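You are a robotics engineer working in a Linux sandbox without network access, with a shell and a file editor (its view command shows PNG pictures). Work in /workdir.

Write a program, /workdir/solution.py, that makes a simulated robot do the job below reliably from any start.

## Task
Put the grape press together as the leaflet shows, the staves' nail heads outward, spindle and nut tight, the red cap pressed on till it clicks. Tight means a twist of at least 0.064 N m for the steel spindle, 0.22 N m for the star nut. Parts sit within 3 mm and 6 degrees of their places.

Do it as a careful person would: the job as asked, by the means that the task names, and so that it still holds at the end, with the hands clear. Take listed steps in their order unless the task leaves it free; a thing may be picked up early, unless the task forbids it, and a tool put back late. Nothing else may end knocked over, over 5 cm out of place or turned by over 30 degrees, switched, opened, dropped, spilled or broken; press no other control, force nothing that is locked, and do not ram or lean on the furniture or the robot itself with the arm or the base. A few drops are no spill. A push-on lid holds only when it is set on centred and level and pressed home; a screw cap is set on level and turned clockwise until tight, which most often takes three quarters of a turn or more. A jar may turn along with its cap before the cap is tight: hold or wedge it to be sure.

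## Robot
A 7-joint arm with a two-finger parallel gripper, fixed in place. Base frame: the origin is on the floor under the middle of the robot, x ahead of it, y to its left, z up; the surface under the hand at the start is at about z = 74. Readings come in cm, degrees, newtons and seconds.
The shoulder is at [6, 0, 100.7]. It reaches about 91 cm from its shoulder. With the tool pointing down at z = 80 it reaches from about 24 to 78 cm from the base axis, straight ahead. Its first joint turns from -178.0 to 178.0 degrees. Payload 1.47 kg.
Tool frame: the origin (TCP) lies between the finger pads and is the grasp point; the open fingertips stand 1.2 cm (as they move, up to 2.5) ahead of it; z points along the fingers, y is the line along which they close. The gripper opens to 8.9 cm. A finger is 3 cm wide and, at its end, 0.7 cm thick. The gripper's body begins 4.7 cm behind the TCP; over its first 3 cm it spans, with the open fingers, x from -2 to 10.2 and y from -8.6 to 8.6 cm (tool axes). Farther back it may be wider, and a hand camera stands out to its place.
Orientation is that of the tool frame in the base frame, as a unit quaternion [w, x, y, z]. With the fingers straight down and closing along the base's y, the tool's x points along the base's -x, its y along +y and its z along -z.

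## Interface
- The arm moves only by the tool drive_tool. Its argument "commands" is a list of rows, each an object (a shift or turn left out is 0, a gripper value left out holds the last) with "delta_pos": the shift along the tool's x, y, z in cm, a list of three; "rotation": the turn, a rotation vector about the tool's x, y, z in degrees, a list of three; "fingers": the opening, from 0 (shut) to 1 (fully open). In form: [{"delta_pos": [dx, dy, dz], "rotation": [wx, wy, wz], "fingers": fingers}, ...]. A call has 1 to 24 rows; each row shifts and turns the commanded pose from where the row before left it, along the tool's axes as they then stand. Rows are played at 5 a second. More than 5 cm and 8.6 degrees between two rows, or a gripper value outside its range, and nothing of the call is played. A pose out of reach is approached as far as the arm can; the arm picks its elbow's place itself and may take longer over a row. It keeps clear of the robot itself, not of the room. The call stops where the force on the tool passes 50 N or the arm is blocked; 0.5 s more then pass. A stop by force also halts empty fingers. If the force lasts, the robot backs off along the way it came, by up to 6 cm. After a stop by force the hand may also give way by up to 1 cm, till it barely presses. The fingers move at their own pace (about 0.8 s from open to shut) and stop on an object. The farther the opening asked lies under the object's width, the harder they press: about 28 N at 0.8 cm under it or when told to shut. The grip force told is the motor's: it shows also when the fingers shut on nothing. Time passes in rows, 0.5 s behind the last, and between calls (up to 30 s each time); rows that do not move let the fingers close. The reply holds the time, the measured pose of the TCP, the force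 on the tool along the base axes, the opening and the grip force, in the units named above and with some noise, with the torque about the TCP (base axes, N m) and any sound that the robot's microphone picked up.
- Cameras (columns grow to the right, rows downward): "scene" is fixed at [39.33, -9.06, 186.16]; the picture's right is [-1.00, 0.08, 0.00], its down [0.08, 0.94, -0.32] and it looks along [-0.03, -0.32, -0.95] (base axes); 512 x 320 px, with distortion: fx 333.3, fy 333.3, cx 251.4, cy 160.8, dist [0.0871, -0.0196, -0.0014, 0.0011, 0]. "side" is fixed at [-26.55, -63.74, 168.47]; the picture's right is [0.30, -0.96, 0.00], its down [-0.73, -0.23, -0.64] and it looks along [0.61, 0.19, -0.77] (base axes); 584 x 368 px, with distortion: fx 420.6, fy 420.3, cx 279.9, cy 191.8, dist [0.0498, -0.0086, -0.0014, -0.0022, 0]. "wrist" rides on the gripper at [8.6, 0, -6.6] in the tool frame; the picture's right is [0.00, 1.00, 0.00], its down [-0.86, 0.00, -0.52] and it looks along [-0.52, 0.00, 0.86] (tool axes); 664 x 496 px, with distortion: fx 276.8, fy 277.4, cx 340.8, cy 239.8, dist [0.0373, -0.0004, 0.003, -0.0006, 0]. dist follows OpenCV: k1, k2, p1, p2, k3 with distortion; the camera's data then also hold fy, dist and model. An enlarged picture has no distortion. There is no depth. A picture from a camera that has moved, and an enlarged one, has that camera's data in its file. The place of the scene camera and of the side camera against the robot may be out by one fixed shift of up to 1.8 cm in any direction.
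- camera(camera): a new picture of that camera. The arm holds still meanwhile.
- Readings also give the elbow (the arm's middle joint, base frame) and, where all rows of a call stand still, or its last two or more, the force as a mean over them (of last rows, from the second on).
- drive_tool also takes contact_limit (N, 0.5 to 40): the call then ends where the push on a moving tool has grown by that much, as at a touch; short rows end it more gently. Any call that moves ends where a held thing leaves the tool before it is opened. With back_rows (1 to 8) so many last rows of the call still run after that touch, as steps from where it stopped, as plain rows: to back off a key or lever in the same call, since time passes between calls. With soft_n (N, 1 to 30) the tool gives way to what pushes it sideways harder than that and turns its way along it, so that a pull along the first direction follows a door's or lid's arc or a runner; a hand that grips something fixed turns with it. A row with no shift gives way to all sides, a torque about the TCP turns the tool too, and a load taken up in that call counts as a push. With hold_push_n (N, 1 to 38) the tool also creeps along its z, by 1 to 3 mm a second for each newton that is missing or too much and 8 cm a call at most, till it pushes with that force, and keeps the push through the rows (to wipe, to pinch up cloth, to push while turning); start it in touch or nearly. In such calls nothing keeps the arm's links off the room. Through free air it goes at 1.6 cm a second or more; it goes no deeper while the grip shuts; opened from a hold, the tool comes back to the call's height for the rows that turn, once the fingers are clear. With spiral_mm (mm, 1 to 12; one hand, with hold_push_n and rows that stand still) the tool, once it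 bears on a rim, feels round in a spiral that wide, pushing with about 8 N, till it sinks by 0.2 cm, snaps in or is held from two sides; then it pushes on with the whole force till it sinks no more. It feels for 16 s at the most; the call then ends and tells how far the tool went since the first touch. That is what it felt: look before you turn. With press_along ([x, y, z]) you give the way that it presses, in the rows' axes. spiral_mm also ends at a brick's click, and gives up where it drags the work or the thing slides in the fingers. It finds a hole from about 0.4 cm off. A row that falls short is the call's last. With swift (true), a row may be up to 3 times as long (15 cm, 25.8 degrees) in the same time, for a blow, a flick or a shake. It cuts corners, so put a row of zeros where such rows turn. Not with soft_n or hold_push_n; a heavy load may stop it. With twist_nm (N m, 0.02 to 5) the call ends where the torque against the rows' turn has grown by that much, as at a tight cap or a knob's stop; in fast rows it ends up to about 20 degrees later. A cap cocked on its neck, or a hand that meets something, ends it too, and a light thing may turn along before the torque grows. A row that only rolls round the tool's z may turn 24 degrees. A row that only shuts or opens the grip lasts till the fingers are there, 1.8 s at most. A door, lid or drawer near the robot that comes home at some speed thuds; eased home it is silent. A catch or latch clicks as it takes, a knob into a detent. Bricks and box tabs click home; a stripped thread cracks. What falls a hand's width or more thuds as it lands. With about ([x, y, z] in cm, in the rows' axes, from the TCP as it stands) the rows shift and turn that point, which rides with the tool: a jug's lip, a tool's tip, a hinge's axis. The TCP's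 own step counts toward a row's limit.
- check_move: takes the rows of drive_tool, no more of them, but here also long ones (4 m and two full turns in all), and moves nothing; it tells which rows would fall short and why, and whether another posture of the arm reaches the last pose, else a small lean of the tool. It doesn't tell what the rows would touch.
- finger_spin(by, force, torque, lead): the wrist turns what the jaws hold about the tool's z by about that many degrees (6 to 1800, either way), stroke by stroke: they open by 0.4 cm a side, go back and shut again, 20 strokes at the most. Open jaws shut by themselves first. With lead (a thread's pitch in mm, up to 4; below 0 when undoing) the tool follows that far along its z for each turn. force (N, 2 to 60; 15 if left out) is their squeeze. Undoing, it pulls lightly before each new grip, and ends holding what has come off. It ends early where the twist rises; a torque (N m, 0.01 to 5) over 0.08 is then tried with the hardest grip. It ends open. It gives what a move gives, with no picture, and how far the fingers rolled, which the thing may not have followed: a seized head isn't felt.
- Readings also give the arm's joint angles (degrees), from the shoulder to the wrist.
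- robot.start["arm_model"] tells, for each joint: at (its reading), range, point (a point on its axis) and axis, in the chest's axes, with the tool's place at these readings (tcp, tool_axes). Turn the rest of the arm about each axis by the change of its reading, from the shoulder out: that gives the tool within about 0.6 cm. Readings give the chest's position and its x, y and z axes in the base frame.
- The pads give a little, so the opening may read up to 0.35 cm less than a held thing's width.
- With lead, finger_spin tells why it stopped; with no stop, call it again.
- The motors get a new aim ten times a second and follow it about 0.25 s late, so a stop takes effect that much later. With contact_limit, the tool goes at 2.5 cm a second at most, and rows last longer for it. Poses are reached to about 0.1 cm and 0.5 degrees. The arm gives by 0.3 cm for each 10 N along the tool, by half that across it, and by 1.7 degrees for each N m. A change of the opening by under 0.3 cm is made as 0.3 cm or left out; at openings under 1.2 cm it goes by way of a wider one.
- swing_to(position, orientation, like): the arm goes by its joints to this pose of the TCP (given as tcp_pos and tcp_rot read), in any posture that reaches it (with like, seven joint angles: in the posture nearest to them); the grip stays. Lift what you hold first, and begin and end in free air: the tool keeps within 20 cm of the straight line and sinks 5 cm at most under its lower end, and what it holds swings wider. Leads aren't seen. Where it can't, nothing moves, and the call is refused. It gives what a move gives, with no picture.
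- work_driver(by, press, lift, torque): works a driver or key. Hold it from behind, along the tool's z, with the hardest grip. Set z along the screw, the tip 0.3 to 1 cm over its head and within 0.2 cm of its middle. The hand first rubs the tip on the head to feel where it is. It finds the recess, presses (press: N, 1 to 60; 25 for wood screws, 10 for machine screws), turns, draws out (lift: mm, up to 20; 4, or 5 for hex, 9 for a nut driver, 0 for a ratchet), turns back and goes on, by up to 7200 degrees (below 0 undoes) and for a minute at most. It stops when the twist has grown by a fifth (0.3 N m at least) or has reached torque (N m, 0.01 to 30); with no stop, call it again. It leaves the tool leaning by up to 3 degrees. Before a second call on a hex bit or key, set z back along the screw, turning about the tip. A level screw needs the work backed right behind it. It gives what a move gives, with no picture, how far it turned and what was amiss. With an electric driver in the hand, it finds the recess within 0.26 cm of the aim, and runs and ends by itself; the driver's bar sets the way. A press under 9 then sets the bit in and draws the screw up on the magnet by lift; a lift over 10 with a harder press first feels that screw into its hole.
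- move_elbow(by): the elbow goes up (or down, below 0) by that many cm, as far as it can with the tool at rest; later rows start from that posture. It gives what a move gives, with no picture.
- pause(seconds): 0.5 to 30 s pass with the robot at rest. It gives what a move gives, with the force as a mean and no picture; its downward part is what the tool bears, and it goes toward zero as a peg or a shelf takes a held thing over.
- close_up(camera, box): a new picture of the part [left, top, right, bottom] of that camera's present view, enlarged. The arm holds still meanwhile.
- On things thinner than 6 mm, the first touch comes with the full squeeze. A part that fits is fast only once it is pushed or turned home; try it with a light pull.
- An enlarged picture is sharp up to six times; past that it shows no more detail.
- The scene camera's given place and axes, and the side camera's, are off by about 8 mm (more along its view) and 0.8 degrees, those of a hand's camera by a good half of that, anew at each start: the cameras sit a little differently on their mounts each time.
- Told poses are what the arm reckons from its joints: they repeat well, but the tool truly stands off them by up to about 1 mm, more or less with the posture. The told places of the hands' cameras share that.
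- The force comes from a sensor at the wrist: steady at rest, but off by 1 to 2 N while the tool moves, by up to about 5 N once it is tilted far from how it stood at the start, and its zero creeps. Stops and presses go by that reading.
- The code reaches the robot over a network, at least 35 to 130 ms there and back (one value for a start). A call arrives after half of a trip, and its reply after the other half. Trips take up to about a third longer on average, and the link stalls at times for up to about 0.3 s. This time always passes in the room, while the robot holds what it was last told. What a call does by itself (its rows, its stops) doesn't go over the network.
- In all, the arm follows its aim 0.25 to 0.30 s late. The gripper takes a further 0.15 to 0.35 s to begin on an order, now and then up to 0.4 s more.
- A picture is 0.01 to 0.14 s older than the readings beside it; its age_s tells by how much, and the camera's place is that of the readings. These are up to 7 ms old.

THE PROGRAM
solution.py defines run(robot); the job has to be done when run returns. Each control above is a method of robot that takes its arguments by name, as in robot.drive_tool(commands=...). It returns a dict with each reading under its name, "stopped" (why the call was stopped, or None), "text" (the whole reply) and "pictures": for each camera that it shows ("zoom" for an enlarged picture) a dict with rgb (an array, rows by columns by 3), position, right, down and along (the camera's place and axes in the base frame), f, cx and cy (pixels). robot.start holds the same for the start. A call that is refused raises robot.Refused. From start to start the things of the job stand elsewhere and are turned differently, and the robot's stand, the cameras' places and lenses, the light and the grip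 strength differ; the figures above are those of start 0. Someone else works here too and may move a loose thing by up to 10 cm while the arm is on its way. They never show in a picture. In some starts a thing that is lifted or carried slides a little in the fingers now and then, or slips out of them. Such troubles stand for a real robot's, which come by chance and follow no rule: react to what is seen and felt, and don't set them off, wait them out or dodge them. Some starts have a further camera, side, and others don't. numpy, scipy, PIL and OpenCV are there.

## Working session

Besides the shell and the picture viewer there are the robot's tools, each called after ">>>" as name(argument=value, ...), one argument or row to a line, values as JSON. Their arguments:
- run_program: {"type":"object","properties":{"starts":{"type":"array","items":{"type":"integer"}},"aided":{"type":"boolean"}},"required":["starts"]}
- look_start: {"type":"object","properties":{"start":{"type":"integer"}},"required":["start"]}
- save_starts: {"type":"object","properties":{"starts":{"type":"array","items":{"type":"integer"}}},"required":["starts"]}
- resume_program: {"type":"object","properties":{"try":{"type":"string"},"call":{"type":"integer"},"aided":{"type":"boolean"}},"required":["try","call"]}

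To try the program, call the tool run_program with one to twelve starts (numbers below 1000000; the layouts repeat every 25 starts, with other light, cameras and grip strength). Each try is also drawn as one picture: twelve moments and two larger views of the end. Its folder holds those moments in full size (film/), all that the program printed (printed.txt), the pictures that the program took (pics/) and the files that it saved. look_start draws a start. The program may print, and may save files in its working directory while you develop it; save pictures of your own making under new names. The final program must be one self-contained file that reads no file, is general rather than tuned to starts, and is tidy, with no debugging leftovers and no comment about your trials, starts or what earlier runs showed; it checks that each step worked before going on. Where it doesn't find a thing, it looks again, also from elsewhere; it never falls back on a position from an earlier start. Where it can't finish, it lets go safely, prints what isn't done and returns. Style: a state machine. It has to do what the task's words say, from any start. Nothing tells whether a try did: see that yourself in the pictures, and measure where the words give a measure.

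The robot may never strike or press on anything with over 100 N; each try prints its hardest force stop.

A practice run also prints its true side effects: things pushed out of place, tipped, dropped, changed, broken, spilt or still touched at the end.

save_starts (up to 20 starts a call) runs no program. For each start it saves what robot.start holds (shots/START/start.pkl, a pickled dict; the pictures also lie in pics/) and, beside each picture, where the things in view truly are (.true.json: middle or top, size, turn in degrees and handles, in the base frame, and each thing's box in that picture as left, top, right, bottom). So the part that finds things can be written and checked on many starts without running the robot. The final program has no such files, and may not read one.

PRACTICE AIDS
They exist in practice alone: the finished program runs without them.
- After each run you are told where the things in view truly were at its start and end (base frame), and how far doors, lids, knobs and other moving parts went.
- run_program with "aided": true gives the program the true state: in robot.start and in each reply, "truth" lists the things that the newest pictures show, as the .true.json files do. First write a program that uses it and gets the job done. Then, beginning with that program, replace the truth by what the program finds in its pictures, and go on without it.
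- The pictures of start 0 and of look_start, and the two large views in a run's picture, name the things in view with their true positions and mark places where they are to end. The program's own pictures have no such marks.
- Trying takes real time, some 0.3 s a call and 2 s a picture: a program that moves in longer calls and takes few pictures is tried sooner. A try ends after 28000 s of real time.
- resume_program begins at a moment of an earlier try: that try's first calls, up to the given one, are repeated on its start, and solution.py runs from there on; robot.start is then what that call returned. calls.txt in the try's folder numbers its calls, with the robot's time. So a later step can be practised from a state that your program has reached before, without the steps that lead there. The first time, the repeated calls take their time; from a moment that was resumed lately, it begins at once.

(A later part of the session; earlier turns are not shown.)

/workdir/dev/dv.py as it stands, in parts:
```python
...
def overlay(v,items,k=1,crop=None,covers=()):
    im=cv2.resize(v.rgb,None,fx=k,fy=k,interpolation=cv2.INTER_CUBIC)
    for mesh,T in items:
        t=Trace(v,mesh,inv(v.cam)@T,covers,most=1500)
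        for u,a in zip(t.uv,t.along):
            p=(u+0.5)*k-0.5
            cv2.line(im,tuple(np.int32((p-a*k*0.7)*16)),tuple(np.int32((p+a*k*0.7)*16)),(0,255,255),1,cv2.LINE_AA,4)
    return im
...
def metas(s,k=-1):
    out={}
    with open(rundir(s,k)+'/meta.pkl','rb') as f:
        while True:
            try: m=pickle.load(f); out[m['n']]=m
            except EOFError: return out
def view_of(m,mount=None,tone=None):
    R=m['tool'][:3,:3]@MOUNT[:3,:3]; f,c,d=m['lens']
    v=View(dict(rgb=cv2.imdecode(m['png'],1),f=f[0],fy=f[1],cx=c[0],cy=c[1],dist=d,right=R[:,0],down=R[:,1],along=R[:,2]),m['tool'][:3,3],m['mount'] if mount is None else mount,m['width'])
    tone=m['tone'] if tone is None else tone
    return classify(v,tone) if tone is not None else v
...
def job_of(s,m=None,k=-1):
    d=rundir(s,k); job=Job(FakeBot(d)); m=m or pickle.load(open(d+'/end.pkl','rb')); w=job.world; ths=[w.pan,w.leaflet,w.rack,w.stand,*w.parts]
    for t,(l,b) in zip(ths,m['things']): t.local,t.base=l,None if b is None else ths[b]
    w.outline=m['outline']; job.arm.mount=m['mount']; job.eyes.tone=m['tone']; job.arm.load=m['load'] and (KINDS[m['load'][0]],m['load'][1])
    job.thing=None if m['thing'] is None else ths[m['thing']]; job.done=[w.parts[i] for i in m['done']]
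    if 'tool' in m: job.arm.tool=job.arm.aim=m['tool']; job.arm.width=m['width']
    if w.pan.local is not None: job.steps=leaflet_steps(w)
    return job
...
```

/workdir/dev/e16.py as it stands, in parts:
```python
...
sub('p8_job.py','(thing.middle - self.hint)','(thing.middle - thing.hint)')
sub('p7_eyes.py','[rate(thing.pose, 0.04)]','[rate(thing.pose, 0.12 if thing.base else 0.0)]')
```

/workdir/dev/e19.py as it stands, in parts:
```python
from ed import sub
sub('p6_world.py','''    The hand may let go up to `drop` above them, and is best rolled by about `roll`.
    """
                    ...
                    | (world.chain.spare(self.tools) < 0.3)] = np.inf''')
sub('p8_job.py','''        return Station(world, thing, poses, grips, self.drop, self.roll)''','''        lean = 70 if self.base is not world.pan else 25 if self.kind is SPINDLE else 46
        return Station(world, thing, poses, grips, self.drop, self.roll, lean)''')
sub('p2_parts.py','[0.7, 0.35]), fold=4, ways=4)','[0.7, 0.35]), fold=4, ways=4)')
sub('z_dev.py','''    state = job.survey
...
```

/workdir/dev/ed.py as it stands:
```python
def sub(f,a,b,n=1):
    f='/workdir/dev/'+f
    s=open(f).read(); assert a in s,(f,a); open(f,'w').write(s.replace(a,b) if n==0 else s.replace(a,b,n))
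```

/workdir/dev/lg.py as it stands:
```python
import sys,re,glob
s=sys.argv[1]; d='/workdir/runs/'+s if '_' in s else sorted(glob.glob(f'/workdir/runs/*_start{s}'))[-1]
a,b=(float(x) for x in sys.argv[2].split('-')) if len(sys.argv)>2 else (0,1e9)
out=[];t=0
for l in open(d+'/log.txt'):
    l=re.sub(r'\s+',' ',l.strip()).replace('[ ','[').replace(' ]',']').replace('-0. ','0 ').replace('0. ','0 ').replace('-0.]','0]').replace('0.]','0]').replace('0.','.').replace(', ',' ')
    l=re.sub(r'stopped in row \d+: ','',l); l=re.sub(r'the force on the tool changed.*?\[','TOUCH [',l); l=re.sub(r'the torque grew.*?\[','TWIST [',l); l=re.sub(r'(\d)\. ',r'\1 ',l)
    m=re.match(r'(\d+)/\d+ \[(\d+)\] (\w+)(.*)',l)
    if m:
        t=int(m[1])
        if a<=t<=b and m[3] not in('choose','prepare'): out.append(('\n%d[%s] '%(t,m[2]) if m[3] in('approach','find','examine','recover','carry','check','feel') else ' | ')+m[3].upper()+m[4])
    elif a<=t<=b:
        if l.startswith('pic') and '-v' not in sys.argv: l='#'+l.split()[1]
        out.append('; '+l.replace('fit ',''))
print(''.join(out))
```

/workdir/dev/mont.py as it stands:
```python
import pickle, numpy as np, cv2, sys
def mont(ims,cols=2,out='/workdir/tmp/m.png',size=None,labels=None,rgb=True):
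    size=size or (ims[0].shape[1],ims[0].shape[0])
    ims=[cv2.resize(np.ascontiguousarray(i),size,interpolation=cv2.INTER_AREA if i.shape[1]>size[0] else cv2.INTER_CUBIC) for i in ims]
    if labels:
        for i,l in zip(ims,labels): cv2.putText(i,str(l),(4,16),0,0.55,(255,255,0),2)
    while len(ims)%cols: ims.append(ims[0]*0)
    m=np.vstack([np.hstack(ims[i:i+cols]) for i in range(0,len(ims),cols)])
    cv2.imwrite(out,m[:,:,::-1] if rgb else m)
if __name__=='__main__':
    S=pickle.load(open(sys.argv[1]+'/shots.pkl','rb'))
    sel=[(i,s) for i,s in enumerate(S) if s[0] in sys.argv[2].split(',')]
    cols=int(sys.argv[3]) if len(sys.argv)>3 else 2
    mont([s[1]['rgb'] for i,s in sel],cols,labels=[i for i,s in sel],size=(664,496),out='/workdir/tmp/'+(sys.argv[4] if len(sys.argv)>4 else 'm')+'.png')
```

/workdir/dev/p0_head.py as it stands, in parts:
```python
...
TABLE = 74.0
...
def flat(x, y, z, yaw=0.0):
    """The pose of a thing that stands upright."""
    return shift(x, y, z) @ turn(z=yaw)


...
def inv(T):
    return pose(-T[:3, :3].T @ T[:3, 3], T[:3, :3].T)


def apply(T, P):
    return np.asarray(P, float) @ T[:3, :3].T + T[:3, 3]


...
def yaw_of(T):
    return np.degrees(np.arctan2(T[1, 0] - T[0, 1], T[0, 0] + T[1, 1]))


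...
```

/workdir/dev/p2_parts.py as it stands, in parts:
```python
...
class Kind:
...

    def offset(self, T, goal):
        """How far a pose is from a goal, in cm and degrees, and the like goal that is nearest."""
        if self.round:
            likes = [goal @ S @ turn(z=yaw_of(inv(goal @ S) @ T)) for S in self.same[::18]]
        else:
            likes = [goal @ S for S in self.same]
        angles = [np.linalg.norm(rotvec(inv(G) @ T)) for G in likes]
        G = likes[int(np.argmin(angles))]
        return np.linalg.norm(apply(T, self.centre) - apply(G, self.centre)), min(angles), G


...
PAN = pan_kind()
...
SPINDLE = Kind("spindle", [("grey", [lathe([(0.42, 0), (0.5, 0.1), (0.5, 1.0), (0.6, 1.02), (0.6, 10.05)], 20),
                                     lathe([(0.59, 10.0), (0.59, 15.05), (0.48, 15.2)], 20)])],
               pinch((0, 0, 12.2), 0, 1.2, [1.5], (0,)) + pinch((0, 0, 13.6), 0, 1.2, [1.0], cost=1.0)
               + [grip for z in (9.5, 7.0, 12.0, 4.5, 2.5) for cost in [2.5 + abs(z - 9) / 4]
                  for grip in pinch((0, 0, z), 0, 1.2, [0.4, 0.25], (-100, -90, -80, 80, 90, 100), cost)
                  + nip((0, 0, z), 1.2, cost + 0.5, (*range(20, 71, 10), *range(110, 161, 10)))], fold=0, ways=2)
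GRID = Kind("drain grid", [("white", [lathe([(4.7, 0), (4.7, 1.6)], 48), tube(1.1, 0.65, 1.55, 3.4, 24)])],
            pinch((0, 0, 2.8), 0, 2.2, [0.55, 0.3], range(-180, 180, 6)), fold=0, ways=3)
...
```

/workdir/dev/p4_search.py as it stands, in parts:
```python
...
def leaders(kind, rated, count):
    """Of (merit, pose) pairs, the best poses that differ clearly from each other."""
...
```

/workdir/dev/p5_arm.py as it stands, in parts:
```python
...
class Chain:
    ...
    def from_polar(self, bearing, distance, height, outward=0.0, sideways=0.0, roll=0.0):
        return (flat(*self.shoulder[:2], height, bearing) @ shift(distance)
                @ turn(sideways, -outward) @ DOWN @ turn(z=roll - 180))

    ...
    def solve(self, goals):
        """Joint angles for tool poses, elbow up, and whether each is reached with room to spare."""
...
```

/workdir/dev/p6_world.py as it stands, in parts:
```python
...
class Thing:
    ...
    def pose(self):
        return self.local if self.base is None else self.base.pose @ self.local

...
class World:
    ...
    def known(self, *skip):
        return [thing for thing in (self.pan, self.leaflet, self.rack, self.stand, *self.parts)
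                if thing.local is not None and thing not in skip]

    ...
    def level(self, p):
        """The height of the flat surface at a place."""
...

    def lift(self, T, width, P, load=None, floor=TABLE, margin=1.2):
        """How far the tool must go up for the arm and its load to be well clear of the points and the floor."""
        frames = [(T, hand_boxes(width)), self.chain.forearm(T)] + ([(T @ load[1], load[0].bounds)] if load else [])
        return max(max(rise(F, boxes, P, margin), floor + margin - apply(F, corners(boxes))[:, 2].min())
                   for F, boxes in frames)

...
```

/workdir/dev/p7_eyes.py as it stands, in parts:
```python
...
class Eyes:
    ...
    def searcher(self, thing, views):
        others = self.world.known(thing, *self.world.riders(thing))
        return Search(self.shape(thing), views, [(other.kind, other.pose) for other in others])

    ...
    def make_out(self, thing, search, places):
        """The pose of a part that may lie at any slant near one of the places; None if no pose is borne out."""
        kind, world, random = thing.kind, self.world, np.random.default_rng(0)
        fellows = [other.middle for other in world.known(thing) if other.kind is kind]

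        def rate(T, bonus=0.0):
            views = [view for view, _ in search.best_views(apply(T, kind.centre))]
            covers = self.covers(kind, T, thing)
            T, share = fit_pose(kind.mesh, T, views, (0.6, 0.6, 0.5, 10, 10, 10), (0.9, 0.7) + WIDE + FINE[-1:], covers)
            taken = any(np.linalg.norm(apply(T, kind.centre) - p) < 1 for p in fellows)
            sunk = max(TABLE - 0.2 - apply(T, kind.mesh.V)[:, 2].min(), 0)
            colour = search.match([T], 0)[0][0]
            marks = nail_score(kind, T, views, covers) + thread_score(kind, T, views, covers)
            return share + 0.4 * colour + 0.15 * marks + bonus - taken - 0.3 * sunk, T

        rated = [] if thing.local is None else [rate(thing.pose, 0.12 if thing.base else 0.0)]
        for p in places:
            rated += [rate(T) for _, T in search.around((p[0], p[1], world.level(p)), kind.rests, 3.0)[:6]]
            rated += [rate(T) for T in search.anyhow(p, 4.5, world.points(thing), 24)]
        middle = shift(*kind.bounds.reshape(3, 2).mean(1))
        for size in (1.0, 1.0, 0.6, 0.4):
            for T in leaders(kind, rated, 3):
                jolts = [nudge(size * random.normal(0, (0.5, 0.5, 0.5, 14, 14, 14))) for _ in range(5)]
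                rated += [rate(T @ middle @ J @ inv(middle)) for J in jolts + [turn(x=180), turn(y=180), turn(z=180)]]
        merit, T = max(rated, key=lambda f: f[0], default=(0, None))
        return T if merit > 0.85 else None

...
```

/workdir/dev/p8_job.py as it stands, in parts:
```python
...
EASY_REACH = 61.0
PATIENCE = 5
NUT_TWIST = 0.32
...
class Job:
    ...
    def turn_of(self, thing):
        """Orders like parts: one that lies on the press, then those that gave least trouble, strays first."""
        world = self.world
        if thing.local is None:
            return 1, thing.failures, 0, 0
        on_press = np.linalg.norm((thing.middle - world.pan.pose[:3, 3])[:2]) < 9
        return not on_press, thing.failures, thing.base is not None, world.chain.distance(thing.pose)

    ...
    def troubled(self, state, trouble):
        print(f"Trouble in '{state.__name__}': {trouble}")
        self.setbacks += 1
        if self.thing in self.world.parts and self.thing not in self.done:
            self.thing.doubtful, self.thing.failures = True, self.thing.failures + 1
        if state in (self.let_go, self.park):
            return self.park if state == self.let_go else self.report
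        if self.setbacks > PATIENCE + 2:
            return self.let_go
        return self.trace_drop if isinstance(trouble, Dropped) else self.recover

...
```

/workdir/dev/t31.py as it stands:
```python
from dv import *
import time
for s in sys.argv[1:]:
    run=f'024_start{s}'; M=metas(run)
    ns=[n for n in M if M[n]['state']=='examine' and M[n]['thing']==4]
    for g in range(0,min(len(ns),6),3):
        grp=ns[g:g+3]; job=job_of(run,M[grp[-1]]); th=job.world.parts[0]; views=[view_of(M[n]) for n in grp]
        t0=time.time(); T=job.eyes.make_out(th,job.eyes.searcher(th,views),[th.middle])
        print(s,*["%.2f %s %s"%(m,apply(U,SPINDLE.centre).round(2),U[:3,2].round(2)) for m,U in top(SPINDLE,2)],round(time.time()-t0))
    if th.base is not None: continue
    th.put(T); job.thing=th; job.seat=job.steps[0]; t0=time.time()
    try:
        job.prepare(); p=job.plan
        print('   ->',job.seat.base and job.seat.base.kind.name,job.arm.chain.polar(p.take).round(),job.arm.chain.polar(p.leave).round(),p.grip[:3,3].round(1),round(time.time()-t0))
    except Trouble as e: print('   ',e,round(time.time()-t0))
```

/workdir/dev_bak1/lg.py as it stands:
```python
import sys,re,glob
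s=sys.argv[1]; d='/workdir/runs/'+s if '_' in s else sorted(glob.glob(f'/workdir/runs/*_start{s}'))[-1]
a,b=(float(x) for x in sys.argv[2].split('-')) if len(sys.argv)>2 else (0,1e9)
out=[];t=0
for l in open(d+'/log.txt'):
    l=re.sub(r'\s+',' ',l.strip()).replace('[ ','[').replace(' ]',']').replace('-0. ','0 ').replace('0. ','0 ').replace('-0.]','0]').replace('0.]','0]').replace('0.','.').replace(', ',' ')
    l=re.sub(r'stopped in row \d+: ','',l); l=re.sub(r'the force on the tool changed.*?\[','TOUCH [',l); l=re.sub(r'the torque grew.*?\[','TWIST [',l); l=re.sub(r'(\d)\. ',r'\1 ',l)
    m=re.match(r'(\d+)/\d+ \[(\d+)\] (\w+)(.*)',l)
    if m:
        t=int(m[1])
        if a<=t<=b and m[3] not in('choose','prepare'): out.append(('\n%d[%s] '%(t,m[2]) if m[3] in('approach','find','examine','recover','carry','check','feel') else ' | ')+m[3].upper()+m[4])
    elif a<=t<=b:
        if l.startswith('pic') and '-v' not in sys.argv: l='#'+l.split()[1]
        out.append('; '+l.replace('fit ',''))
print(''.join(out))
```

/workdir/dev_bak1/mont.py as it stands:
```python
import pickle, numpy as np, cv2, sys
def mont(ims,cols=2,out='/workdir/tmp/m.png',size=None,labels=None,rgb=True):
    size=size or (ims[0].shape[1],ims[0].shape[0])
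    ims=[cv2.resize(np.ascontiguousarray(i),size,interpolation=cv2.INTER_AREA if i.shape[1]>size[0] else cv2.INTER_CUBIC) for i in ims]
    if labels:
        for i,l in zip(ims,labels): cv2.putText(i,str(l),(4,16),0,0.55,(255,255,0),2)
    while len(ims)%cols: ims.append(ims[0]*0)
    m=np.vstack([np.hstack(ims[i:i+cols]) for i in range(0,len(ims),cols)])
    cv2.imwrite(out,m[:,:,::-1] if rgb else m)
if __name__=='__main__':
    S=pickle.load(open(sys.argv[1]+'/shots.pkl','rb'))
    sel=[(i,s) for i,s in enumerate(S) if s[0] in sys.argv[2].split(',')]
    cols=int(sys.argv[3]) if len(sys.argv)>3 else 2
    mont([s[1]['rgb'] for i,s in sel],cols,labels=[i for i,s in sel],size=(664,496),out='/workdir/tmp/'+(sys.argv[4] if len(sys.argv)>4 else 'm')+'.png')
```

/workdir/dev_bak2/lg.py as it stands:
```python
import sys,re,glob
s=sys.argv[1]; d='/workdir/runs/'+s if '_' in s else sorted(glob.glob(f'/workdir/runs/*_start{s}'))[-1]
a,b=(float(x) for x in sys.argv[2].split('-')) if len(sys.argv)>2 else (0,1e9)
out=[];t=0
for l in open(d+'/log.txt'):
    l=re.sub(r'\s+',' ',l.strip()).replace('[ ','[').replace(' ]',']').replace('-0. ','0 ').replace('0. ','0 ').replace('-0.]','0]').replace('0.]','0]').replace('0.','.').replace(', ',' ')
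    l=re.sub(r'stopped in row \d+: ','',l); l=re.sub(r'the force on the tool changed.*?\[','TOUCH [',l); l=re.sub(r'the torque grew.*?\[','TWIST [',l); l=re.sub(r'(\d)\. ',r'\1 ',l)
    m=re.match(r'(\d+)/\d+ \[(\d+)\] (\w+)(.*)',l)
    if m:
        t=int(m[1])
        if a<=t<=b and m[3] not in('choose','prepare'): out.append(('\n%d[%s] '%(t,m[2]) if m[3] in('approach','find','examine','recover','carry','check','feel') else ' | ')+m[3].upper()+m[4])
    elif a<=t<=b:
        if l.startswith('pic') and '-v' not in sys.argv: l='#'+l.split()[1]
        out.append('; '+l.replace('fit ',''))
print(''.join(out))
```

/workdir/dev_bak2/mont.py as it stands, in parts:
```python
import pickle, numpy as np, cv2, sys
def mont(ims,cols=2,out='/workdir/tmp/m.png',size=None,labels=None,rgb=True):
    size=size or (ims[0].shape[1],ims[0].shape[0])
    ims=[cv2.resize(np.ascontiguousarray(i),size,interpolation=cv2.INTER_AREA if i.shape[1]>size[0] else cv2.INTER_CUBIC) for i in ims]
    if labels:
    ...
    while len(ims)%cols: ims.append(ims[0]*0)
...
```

```bash
cd /workdir/dev; sed -n 1,150p p4_search.py | grep -n "def \|class " ; sed -n '/^class Search/,/^def leaders/p' p4_search.py; sed -n '/^def fit_pose/,/^def in_sight/p' p4_search.py; python - <<'E'
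from dv import *
ims=[]
for s,g in ((8,0),(3,3)):
    run=f'024_start{s}'; M=metas(run)
    ns=[n for n in M if M[n]['state']=='examine' and M[n]['thing']==4]
    grp=ns[g:g+3]; job=job_of(run,M[grp[-1]]); th=job.world.parts[0]; views=[view_of(M[n]) for n in grp]
    T=job.eyes.make_out(th,job.eyes.searcher(th,views),[th.middle])
    ims+=[overlay(v,[(SPINDLE.mesh,T)]) for v in views]
mont(ims,3,size=(530,396))
E
```

```text
8:def ramp(x, a, b):
12:def log_colours(view):
16:def table_tone(views):
23:def classify(view, tone):
42:def plane_grid(middle, half, scale, z):
48:def table_outline(views):
61:def find_leaflet(views, pan):
81:class Search:
87:    def __init__(self, kind, views, known=()):
102:    def seeds(self, height):
119:    def best_views(self, middle):
123:        def merit(pair):
130:    def match(self, poses, window):
class Search:
    """Looks for one kind of thing in pictures by matching its silhouette to the pixels of its colour.

    Things in `known`, as (kind, pose), are blanked out; of the pan and the rack, only what shows that colour.
    """

    def __init__(self, kind, views, known=()):
        self.kind, self.views = kind, views
        self.scale = float(np.clip(28 / kind.radius, 1.5, 7))
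        self.free = []
        for view in views:
            taken = np.zeros((view.h, view.w), np.uint8)
            for other, T in sorted(known, key=lambda entry: entry[0] in (PAN, RACK)):
                nearer = taken.copy()
                for _, mesh in other.skins[::-1]:
                    skin = view.silhouette(mesh, T) > nearer
                    nearer |= skin
                    if other not in (PAN, RACK) or view.colours[kind.colour][skin].sum() > 0.4 * skin.sum():
                        taken |= skin
            self.free.append(view.colours["free"] * (cv2.dilate(taken, np.ones((5, 5), np.uint8)) == 0))

    def seeds(self, height):
        """Middles of patches of the thing's colour on a level, strongest first."""
        found = []
        for view, free in zip(self.views, self.free):
            small = cv2.resize(view.colours[self.kind.colour] * free, None, fx=0.25, fy=0.25,
                               interpolation=cv2.INTER_AREA)
            size = 0.1 * min(self.kind.radius, 12) * view.f[0] / (view.cam[2, 3] - height)
            blurred = cv2.GaussianBlur(small, (0, 0), max(size, 0.8))
            rows, cols = np.nonzero((blurred == ndimage.maximum_filter(blurred, 5)) & (blurred > 0.05))
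            if len(rows):
                found += zip(blurred[rows, cols], view.on_level(np.c_[cols, rows] * 4 + 1.5, height))
        seeds = []
        for _, p in sorted(found, key=lambda f: -f[0]):
            if all(np.linalg.norm(p - q) > 0.5 * self.kind.radius + 0.5 for q in seeds):
                seeds.append(p)
        return seeds

    def best_views(self, middle):
        """The three pictures, with their free pixels, that show a place best."""
        patch = plane_grid(middle, 4, 4 / self.kind.radius, middle[2])

        def merit(pair):
            uv = pair[0].project(patch)
            shown = (pair[0].sample(pair[1], uv) * pair[0].inside(uv)).mean()
            return shown ** 2 / np.linalg.norm(pair[0].cam[:3, 3] - middle)

        return sorted(zip(self.views, self.free), key=merit)[-3:]

    def match(self, poses, window):
        """For poses with a common middle: the score of each at its best level shift, and the shifted pose."""
        middle, scale = apply(poses[0], self.kind.centre), self.scale
        half, slack = int((1.5 * self.kind.radius + 1) * scale), int(window * scale)
        grid = plane_grid(middle, half + slack, scale, middle[2])
        band = cv2.getStructuringElement(cv2.MORPH_ELLIPSE, (11, 11))
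        gain, seen = np.zeros((2, len(poses), 2 * slack + 1, 2 * slack + 1), np.float32)
        for view, free in self.best_views(middle):
            uv, eye = view.project(grid), view.cam[:3, 3]
            visible = view.sample(free, uv) * view.inside(uv)
            evidence = [view.sample(view.colours[colour], uv) * visible for colour, _ in self.kind.skins]
            for k, T in enumerate(poses):
                covered = np.zeros((2 * half + 1,) * 2, np.uint8)
                for (_, mesh), plane in zip(self.kind.skins[::-1], evidence[::-1]):
                    rays = apply(T, mesh.V) - eye
                    P = eye + rays * (middle[2] - eye[2]) / np.minimum(rays[:, 2:], -1)
                    mask = fill((P - middle)[:, :2] * scale + half, mesh, apply(inv(T), eye), covered.shape) > covered
                    covered |= mask
                    ring = cv2.dilate(mask.astype(np.uint8), band) > covered
                    kernel = (mask / max(mask.sum(), 1) - ring / max(ring.sum(), 1)).astype(np.float32)
                    gain[k] += cv2.matchTemplate(plane, kernel, cv2.TM_CCORR)
                    seen[k] += cv2.matchTemplate(visible, np.maximum(kernel, 0), cv2.TM_CCORR)
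        scores = gain / np.maximum(seen, 0.8 * len(self.kind.skins))
        found = []
        for T, score in zip(poses, scores):
            row, col = np.unravel_index(score.argmax(), score.shape)
            found.append((float(score.max()), shift((col - slack) / scale, (row - slack) / scale) @ T))
        return found

    def around(self, place, rests, window):
        """The best ways of lying near a place on a level, best first, as (score, pose)."""
        found = []
        for rest in rests:
            spins = [0] if self.kind.round and tilt_of(rest) % 179 < 1 else range(0, 360, 12)
            tried = sorted(self.match([flat(*place, a) @ rest for a in spins], window), key=lambda f: -f[0])
            for score, T in tried[:1] + [f for f in tried if self.kind.offset(f[1], tried[0][1])[1] > 60][:1]:
                middle = apply(T, self.kind.centre)
                near = [shift(*middle) @ turn(z=a) @ shift(*-middle) @ T for a in ((-8, -4, 0, 4, 8) if spins != [0] else (0,))]
                found.append(max(self.match(near, 0.15 * self.kind.radius + 0.3), key=lambda f: f[0]))
        return sorted(found, key=lambda f: -f[0])

    def hull(self, place, half, cell, ground):
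        """A block of cells about a place: near 1 where all pictures show the thing's colour, -1 under the ground points."""
        corner, size = np.array([place[0] - half, place[1] - half, TABLE - 3 * cell]), int(2 * half / cell) + 1
        ground = ground[(np.abs(ground - place)[:, :2] < half).all(1)]
        heights = np.full((size, size), TABLE)
        np.maximum.at(heights, tuple(np.int32((ground - corner)[:, :2] / cell).T), ground[:, 2])
        heights = ndimage.grey_erosion(ndimage.grey_closing(heights, 3), 3).reshape(-1, 1)
        layers = int((heights.max() - TABLE + 2 * self.kind.radius) / cell) + 4
        P = corner + cell * (np.moveaxis(np.indices((size, size, layers)), 0, -1).reshape(size * size, layers, 3) + 0.5)
        evidence = []
        for view, free in self.best_views(place):
            uv = view.project(P)
            colour = cv2.dilate(view.colours[self.kind.colour], np.ones((3, 3), np.uint8))
            shown = colour * free + (0.5 + 0.3 * colour) * (1 - free)
            evidence.append(np.where(view.inside(uv), view.sample(shown, uv), 0.5))
        cells = np.where(P[..., 2] < heights - 0.3, -1, np.mean(evidence, 0) ** 2)
        return np.pad(cells.reshape(size, size, layers), 1), corner - cell

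    def anyhow(self, place, window, ground, count):
        """Different poses at any slant near a place that keep best within the hull, found by trial and improvement."""
        kind, random = self.kind, np.random.default_rng(0)
        cell = (kind.radius + window) / 36
        hull, corner = self.hull(place, kind.radius + window, cell, ground)
        dots = kind.dots[random.permutation(len(kind.dots))[:100]] - kind.centre

        def score(spins, middles):
            cells = np.int32((dots @ spins.inv().as_matrix() + middles[:, None] - corner) / cell)
            return hull[tuple(np.moveaxis(cells.clip(0, np.array(hull.shape) - 1), -1, 0))].mean(1)

        odds = np.maximum(hull, 0).ravel() ** 4 + 1e-12
        starts = np.unravel_index(random.choice(hull.size, 6000, p=odds / odds.sum()), hull.shape)
        spins = Rotation.from_quat(random.normal(size=(6000, 4)))
        middles = corner + cell * np.transpose(starts) - spins.apply(random.choice(dots, 6000))
        scores = score(spins, middles)
        for number, step in zip(np.geomspace(1200, 150, 120).astype(int), np.geomspace(0.3, 0.025, 120)):
            best = np.argsort(-scores)[:number]
            spins, middles, scores = spins[best], middles[best], scores[best]
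            turned = Rotation.from_rotvec(random.normal(0, step, (number, 3))) * spins
            shifted = middles + random.normal(0, 0.4 * step * kind.radius, (number, 3))
            tried = score(turned, shifted)
            better = tried > scores
            spins = Rotation.from_quat(np.where(better[:, None], turned.as_quat(), spins.as_quat()))
            middles[better], scores[better] = shifted[better], tried[better]
        poses = [pose(middle, spin) @ shift(*-kind.centre) for middle, spin in zip(middles, spins.as_matrix())]
        return leaders(kind, zip(scores, poses), count)


def leaders(kind, rated, count):
def fit_pose(mesh, T, views, sigma, reaches, covers=(), frame=None):
    """Refines a pose by the edges in the pictures. Covers, as (mesh, pose), may hide some of them.

    Sigma is in the axes of `frame`, or in the base axes about the thing's middle.
    Returns the pose and the share of its edges that the pictures bear out.
    """
    frame = shift(*apply(T, mesh.centre())) if frame is None else frame
    local = inv(frame) @ T
    eyes = [inv(view.cam) for view in views]
    hiding = [[(other, eye @ U) for other, U in [(view.hand, view.tool), *covers]] for view, eye in zip(views, eyes)]
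    x, shares, _ = fit_edges(sigma, lambda y: [(view, mesh, eye @ frame @ nudge(y) @ local, hidden)
                                               for view, eye, hidden in zip(views, eyes, hiding)], reaches)
    return frame @ nudge(x) @ local, float(np.mean(sorted(shares)[len(shares) // 2:]))


def in_sight(P, view, covers):
```

View /workdir/tmp/m.png

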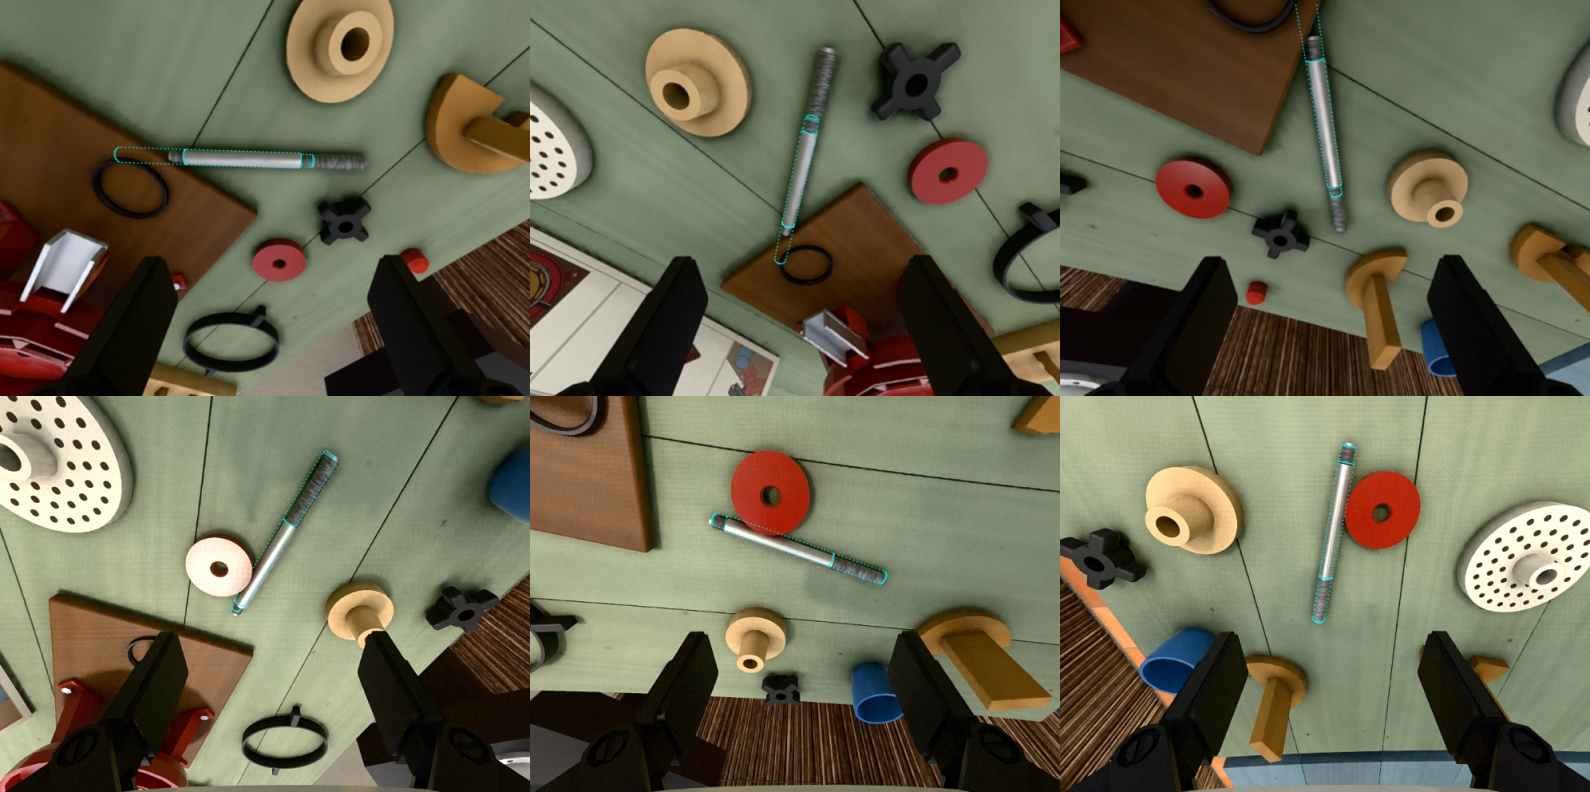

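```bash
cd /workdir/dev; cat > /tmp/e1.py <<'E'
from ed import sub
sub('p2_parts.py','''    def offset(self, T, goal):''','''    def settled(self, T, level):
        """The resting pose on a level that is most like a pose."""
        rest = max((R @ S for R in self.rests for S in self.same), key=lambda R: R[2, :3] @ T[2, :3])
        return flat(*apply(T, self.centre)[:2], level, yaw_of(T @ inv(rest))) @ rest

    def offset(self, T, goal):''')
sub('p6_world.py','''    def lift(self, T, width,''','''    def sunk(self, P):
        """How deep points lie in the table, the rack or the pan's board."""
        depth = TABLE - P[:, 2].min()
        for base, (x0, x1, y0, y1) in ((self.rack, (-5.5, 5.5, -17, 12)), (self.pan, (-9.9, 19.7, -9.8, 9.8))):
            x, y, z = apply(inv(base.pose), P).T
            depth = max(depth, np.min([x - x0, x1 - x, y - y0, y1 - y, 0.9 - z], 0).max())
        return depth

    def lift(self, T, width,''')
sub('p7_eyes.py','''        def rate(T, bonus=0.0):''','''        def rate(T, bonus=0.0, sigma=(0.6, 0.6, 0.5, 10, 10, 10)):''')
sub('p7_eyes.py','''views, (0.6, 0.6, 0.5, 10, 10, 10), (0.9''','''views, sigma, (0.9''')
sub('p7_eyes.py','''max(TABLE - 0.2 - apply(T, kind.mesh.V)[:, 2].min(), 0)''','''max(world.sunk(apply(T, kind.mesh.V)) - 0.2, 0)''')
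sub('p7_eyes.py','0.3 * sunk','0.4 * sunk')
sub('p7_eyes.py','''        merit, T = max(rated,''','''        for T in leaders(kind, rated, 3):
            rated.append(rate(kind.settled(T, world.level(apply(T, kind.centre))), 0.06, (0.6, 0.6, 0.03, 0.2, 0.2, 10)))
        merit, T = max(rated,''')
sub('p8_job.py','''        """Orders like parts: one that lies on the press, then those that gave least trouble, strays first."""''',
'''        """Orders like parts: one that is lost or lies on the press, then those that gave least trouble, strays first."""''')
sub('p8_job.py','return 1, thing.failures, 0, 0','return thing.failures > 1, thing.failures, False, 0')
sub('p8_job.py','''            self.thing.doubtful, self.thing.failures = True, self.thing.failures + 1''','''            self.thing.doubtful = True
            self.thing.failures += not isinstance(trouble, Dropped)''')
sub('p8_job.py','PATIENCE = 5','PATIENCE = 8')
E
PYTHONPATH=. python /tmp/e1.py; python t31.py 3 8 11; python lg.py 024_start3 420-560 | cut -c1-500
```

```text
3 1.16 [61.2  16.39 74.59] [ 0.52 -0.85 -0.  ] 1.01 [61.75 15.52 74.59] [ 0.52 -0.86 -0.  ] 18
3 1.18 [61.2  16.39 74.59] [ 0.52 -0.86 -0.  ] 0.98 [61.79 15.42 74.59] [ 0.52 -0.86 -0.  ] 17
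   -> stand [15. 58. 77. -9. 29. 74.] [15. 45. 84. 60. -5.  5.] [ 0.  -2.6  9.6] 0
8 1.25 [ 60.68 -18.3   74.6 ] [-0.83 -0.56 -0.  ] 1.01 [ 59.81 -18.92  74.68] [-0.83 -0.56 -0.02] 18
8 1.24 [ 60.84 -18.34  74.61] [-0.82 -0.57 -0.  ] 0.94 [ 58.83 -19.75  74.61] [-0.82 -0.57 -0.  ] 17
   -> stand [-18.  58.  77.  12.  16. 128.] [-25.  59.  81.  70.  -6.   5.] [ 0.  -2.5  6.6] 1
11 1.15 [48.32 18.01 74.6 ] [-0.69  0.72 -0.  ] 0.94 [51.97 14.17 74.6 ] [ 0.69 -0.73 -0.  ] 15
11 1.08 [48.28 18.01 74.54] [-0.69  0.72 -0.03] 1.06 [47.85 18.92 74.59] [-0.69  0.72 -0.  ] 17
   -> None [29. 44. 77.  0. -1. 75.] [ 11.  41.  77.   0.   0. -40.] [-0.   2.3 12.9] 9
 | LOWER | START_THREAD [-11.83 -14.88 -.2] F [.1 -.3 -1.]
437[1] FEEL [-48.73 -16.2 .36] F [-.1 -.1 -1.]
438[1] CARRY w 1.17 F [.1 -.1 -1.1]; #44; spindle r.25 s.91 [.01 0 -.01] [.1 -.2 0]; pan+ r.25 s.00 [0 0 0] [0 0 0]; pan+ r.70 s.00 [0 0 0] [0 0 0]; TROUBLE the pan is not where it was
443[1] RECOVER
445[1] CARRY w 1.17 F [.1 -.2 -1.3]; #45; spindle r.25 s.89 [.02 .01 -.02] [0 -.1 0] | LOWER; stop TOUCH [51.25 12.35 9.63] F [.2 -.2 .3] M [-.02 -.02 .01] w 1.17
462[1] FEEL [0 .08 2.67] F [.2 -.2 .3]
463[1] CARRY w 1.17 F [0 -.3 -1.2]; #46; spindle r.25 s.89 [-.02 0 -.01] [0 -.4 0] | LOWER; stop TOUCH [51.24 12.3 9.63] F [.0 -.2 .5] M [-.05 .01 .01] w 1.17
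470[1] FEEL [.01 .03 2.69] F [0 -.2 .5]
471[1] CARRY w 1.17 F [.1 -.1 -1.3]; #47; spindle r.25 s.93 [-.03 0 -.01] [0 -.6 0] | LOWER; stop TOUCH [51.19 12.29 87.95] F [.3 -.3 .2] M [-.01 .02 .01] w 1.17 | RELEASE [-.02 .03 .02] F [.3 -.3 .2]
481[1] CHECK; GAVE UP spindle
482[1] FIND; #48; #49; pan r.70 s.38 [.24 -.12 0] [0 0 .5]; pan r.70 s.27 [-.04 .06 .01] [0 0 .7]
492[1] APPROACH drain grid w2.2 o3.8 take [21 72 79 6 1 -9.] leave [48 61 86 6 1 -7.] -> pan; #50; drain grid r.70 s.76 [.05 -.14 0] [0 0 0] | GRASP; TROUBLE the fingers missed the drain grid
503[1] RECOVER
509[1] EXAMINE; #51; #52; #53; out drain grid 1.06 [73.4 26.3 76.6] [-.2 .09 .98] 1.05 [73.6 26.3 75.6] [.21 .05 -.98]; TROUBLE there is no way to grip the drain grid
519[1] RECOVER
532[1] EXAMINE; #54; #55; #56; out drain grid 1.26 [73.5 26.4 75.8] [.19 .09 -.98] 1.25 [73.4 26.4 76.7] [.21 -.23 .95]
541[1] APPROACH drain grid w2.2 o3.8 take [21 72 80 12 1 -3.] leave [48 62 86 0 0 -7.] -> pan; #57; drain grid r.25 s.97 [0 0 0] [0 0 0] | GRASP; TROUBLE the fingers missed the drain grid
```

```bash
cd /workdir/dev; python lg.py 024_start3 350-437 -v | cut -c1-900; python - <<'E'
from dv import *
M=metas('024_start3'); ims=[]
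for n in (42,43,44,48,50,54):
    job=job_of('024_start3',M[n]); v=view_of(M[n]); print(n,job.world.pan.pose[:3,3],yaw_of(job.world.pan.pose))
    ims.append(overlay(v,[(t.kind.mesh,t.pose) for t in job.world.known() if t.kind in (PAN,GRID)]))
mont(ims,3,size=(530,396))
E
```

```text
350[1] EXAMINE; pic 38 err [0 0 0] q [151 -54 -99 88 126 -84 -175]; pic 39 err [0 0 0] q [174 -33 -145 83 161 -70 -118]; pic 40 err [0 0 0] q [153 -67 -86 86 112 -95 -175]; out spindle 1.36 [51.3 12.3 82.5] [0 0 -1.] 1.10 [51.3 12.3 82.4] [0 0 1.]
367[1] APPROACH spindle w1.2 o2.8 take [15 47 88 0 0 5.] leave [48 61 94 0 0 -90] -> pan; pic 41 err [0 0 0] q [173 -35 -143 79 159 -73 -159]; spindle r.25 s.90 [0 0 0] [.1 .2 0]; colour .50 | GRASP
394[1] CARRY w 1.17 F [.2 0 -1.3]; pic 42 err [0 0 0] q [176 -60 -101 62 122 -95 -171]; spindle r.25 s.84 [-.03 .02 0] [0 0 0]; pan+ r.25 s.66 [.03 -.12 -.01] [0 0 .1] | LOWER | START_THREAD [5.64 -24.12 -.35] F [.3 -.2 -.8]
412[1] FEEL [-3.08 -51.97 .17] F [.2 -.2 -1.2]
413[1] CARRY w 1.17 F [-.1 -.1 -1.]; pic 43 err [0 0 0] q [175 -51 -89 98 128 -85 -170]; spindle r.25 s.86 [.01 .01 0] [.1 .2 0]; pan+ r.25 s.74 [-.04 -.02 0] [0 0 0] | LOWER | START_THREAD [-11.83 -14.88 -.2] F [.1 -.3 -1.]
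437[1] FEEL [-48.73 -16.2 .36] F [-.1 -.1 -1.]
42 [46.755 45.813 74.   ] -52.08385420339043
43 [46.67  45.713 74.   ] -51.95472018270377
44 [46.631 45.731 74.   ] -51.97256615418969
48 [46.631 45.731 74.   ] -51.97256615418969
50 [47.279 45.83  73.999] -55.47761016902029
54 [47.279 45.83  73.999] -55.47761016902029
```

View /workdir/tmp/m.png

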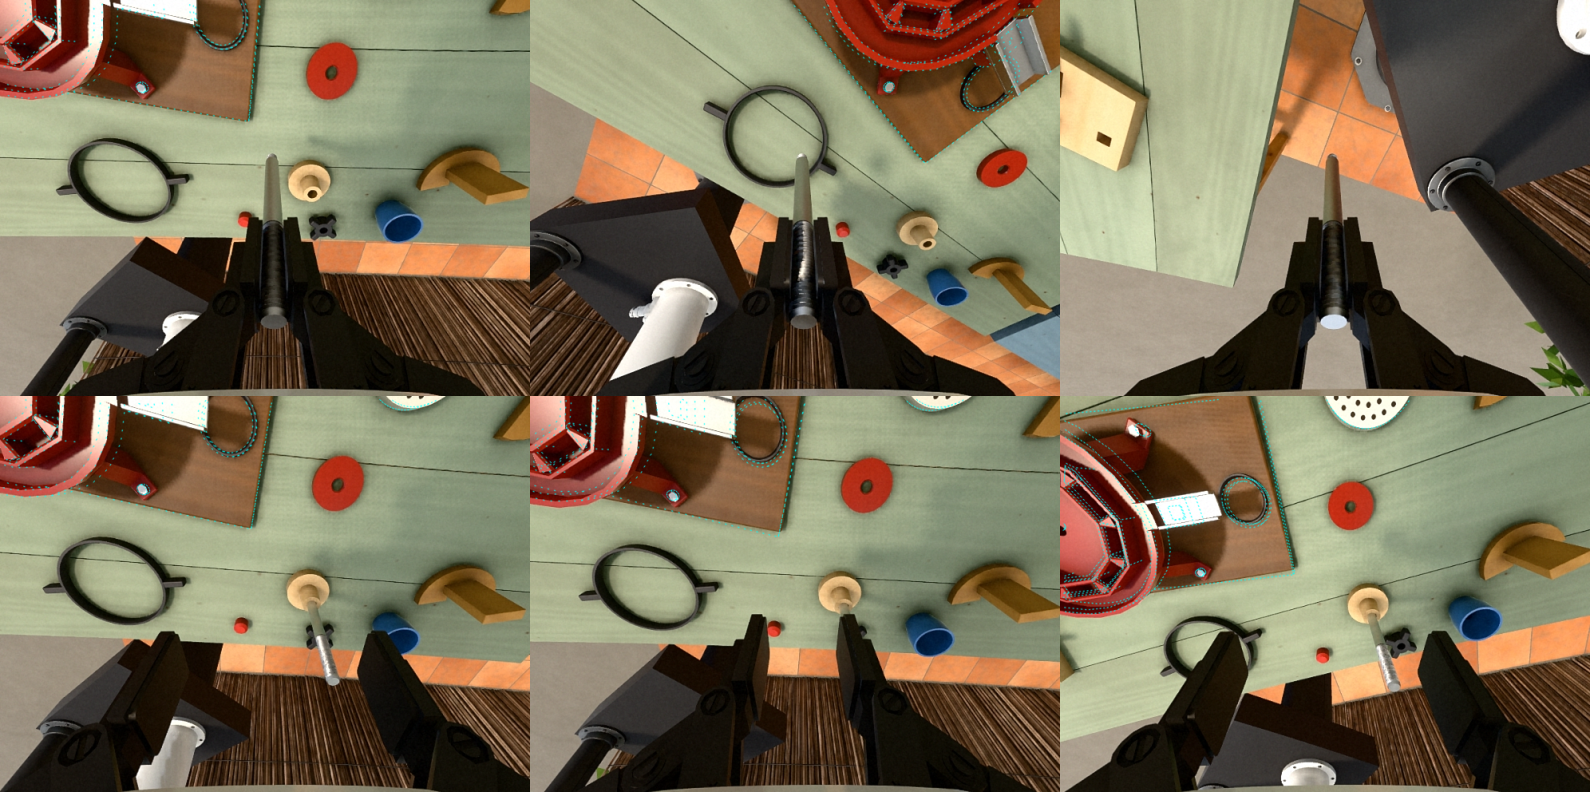

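```bash
cd /workdir/dev; grep -n "pic" ../runs/024_start3/log.txt | sed -n 31,40p | cut -c1-100; grep -n -i "short" ../runs/024_start*/calls.txt | head -5; tail -3 ../runs/024_start3/calls.txt | cut -c1-300; python - <<'E'
from dv import *
job=job_of('024_start3'); c=job.arm.chain; print(c.range.T)
for d in (38,45,52,60,68):
    Q,ok=c.solve([c.from_polar(0,d,84,l,0,0) for l in (0,20,40,50,60,70)]); print(d,Q[:,5].round(),ok)
Q,ok=c.solve([c.from_polar(0,50,84,l,s,0) for l,s in ((0,45),(20,45),(40,30),(50,15))]); print(Q.round(),ok)
E
for s in 2 6 7 8 11; do awk '/pic/{gsub(/[\[\]]/," "); n=NF; q3=$(n-4); q5=$(n-2); q6=$(n-1); if (q3>45||q3<-45||q6<10) printf "%s:%s,%s,%s ", $2,q3,q5,q6}END{print ""}' ../runs/024_start$s/log.txt | cut -c1-500; done; echo 023; for f in ../runs/023_start*/log.txt; do awk '/pic/{gsub(/[\[\]]/," "); n=NF; q3=$(n-4); q5=$(n-2); q6=$(n-1); if (q3>45||q3<-45||q6<10) printf "%s:%s,%s,%s ", $2,q3,q5,q6}END{print ""}' $f | cut -c1-300; done
```

```text
102:      pic 31 err [0. 0. 0.] q [  5  25  13 103  -7  53 -42]
110:      pic 32 err [0. 0. 0.] q [  6  25  11 103  -6  52 -32]
111:      pic 33 err [0. 0. 0.] q [  -5   30   24   98  -14   55 -107]
112:      pic 34 err [0. 0. 0.] q [ 19  25  -2 103   1  52  46]
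117:      pic 35 err [0. 0. 0.] q [ 2 42  1 80 26 74 50]
121:      pic 36 err [0. 0. 0.] q [ 74  11 -54 168   5 -54  10]
130:      pic 37 err [0. 0. 0.] q [ 73  11 -53 168   6 -53   9]
138:      pic 38 err [0. 0. 0.] q [ 151  -54  -99   88  126  -84 -175]
139:      pic 39 err [0. 0. 0.] q [ 174  -33 -145   83  161  -70 -118]
140:      pic 40 err [0. 0. 0.] q [ 153  -67  -86   86  112  -95 -175]
1044 1653.2 s drive_tool
1045 1653.2 s camera
1046 1657.0 s drive_tool
[[-175. -116. -175.   -3. -175.  -95. -175.]
 [ 175.  118.  175.  181.  175.  178.  175.]]
38 [  39.   10.  -30.  -55.  -81. -102.] [ True  True False False False False]
45 [ 42.  11. -26. -48. -69. -88.] [ True  True  True  True  True False]
52 [ 46.  14. -21. -40. -59. -77.] [ True  True  True  True  True  True]
60 [ 54.  20. -14. -32. -49. -65.] [ True  True  True  True  True  True]
68 [ 66.  29.  -6. -23. -39. -54.] [ True  True  True  True  True  True]
[[ -22.   26.    6.  111.   45.   67.  -44.]
 [ -22.   18.    5.  126.   66.   53.  -67.]
 [ -10.    9.    2.  138.  101.   33. -100.]
 [ -21.   22.    5.  151.  -35.  -45.   20.]] [ True  True  True  True]

9:48,-11,47 10:47,-14,48 29:-22,-2,-9 33:11,-9,-2 41:-8,-13,1 
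105:27,-43,-43 
24:-26,6,-56 32:-10,8,-58 88:-21,2,-63 89:-20,3,-64 90:-20,3,-64 91:-20,3,-64 92:-20,3,-64 93:-20,4,-64 94:-19,4,-64 95:-19,3,-64 101:-1,3,-62 102:-2,2,-63 103:-2,2,-64 104:-2,2,-64 105:-3,2,-64 111:0,2,-62 112:0,1,-62 113:-1,2,-62 114:-1,2,-62 115:-1,3,-62 116:-2,2,-62 117:-2,3,-62 118:-2,2,-62 124:-2,2,-62 130:0,2,-62 131:-1,1,-63 132:-1,2,-63 

023
12:-4,7,4 14:-8,-4,5 
22:-4,-16,4 64:9,77,3 

12:-6,-16,3 20:-7,-13,3 22:-3,-37,6 
12:-16,-2,0 14:16,14,5 
12:13,3,3 14:28,7,4 
18:-20,-26,4 20:29,10,4 
12:-22,-14,-9 14:-3,-14,1 
12:11,26,1 14:-2,-30,2 
12:-5,-1,7 14:-3,-16,6 
28:-2,-24,-4 30:32,1,2 
```

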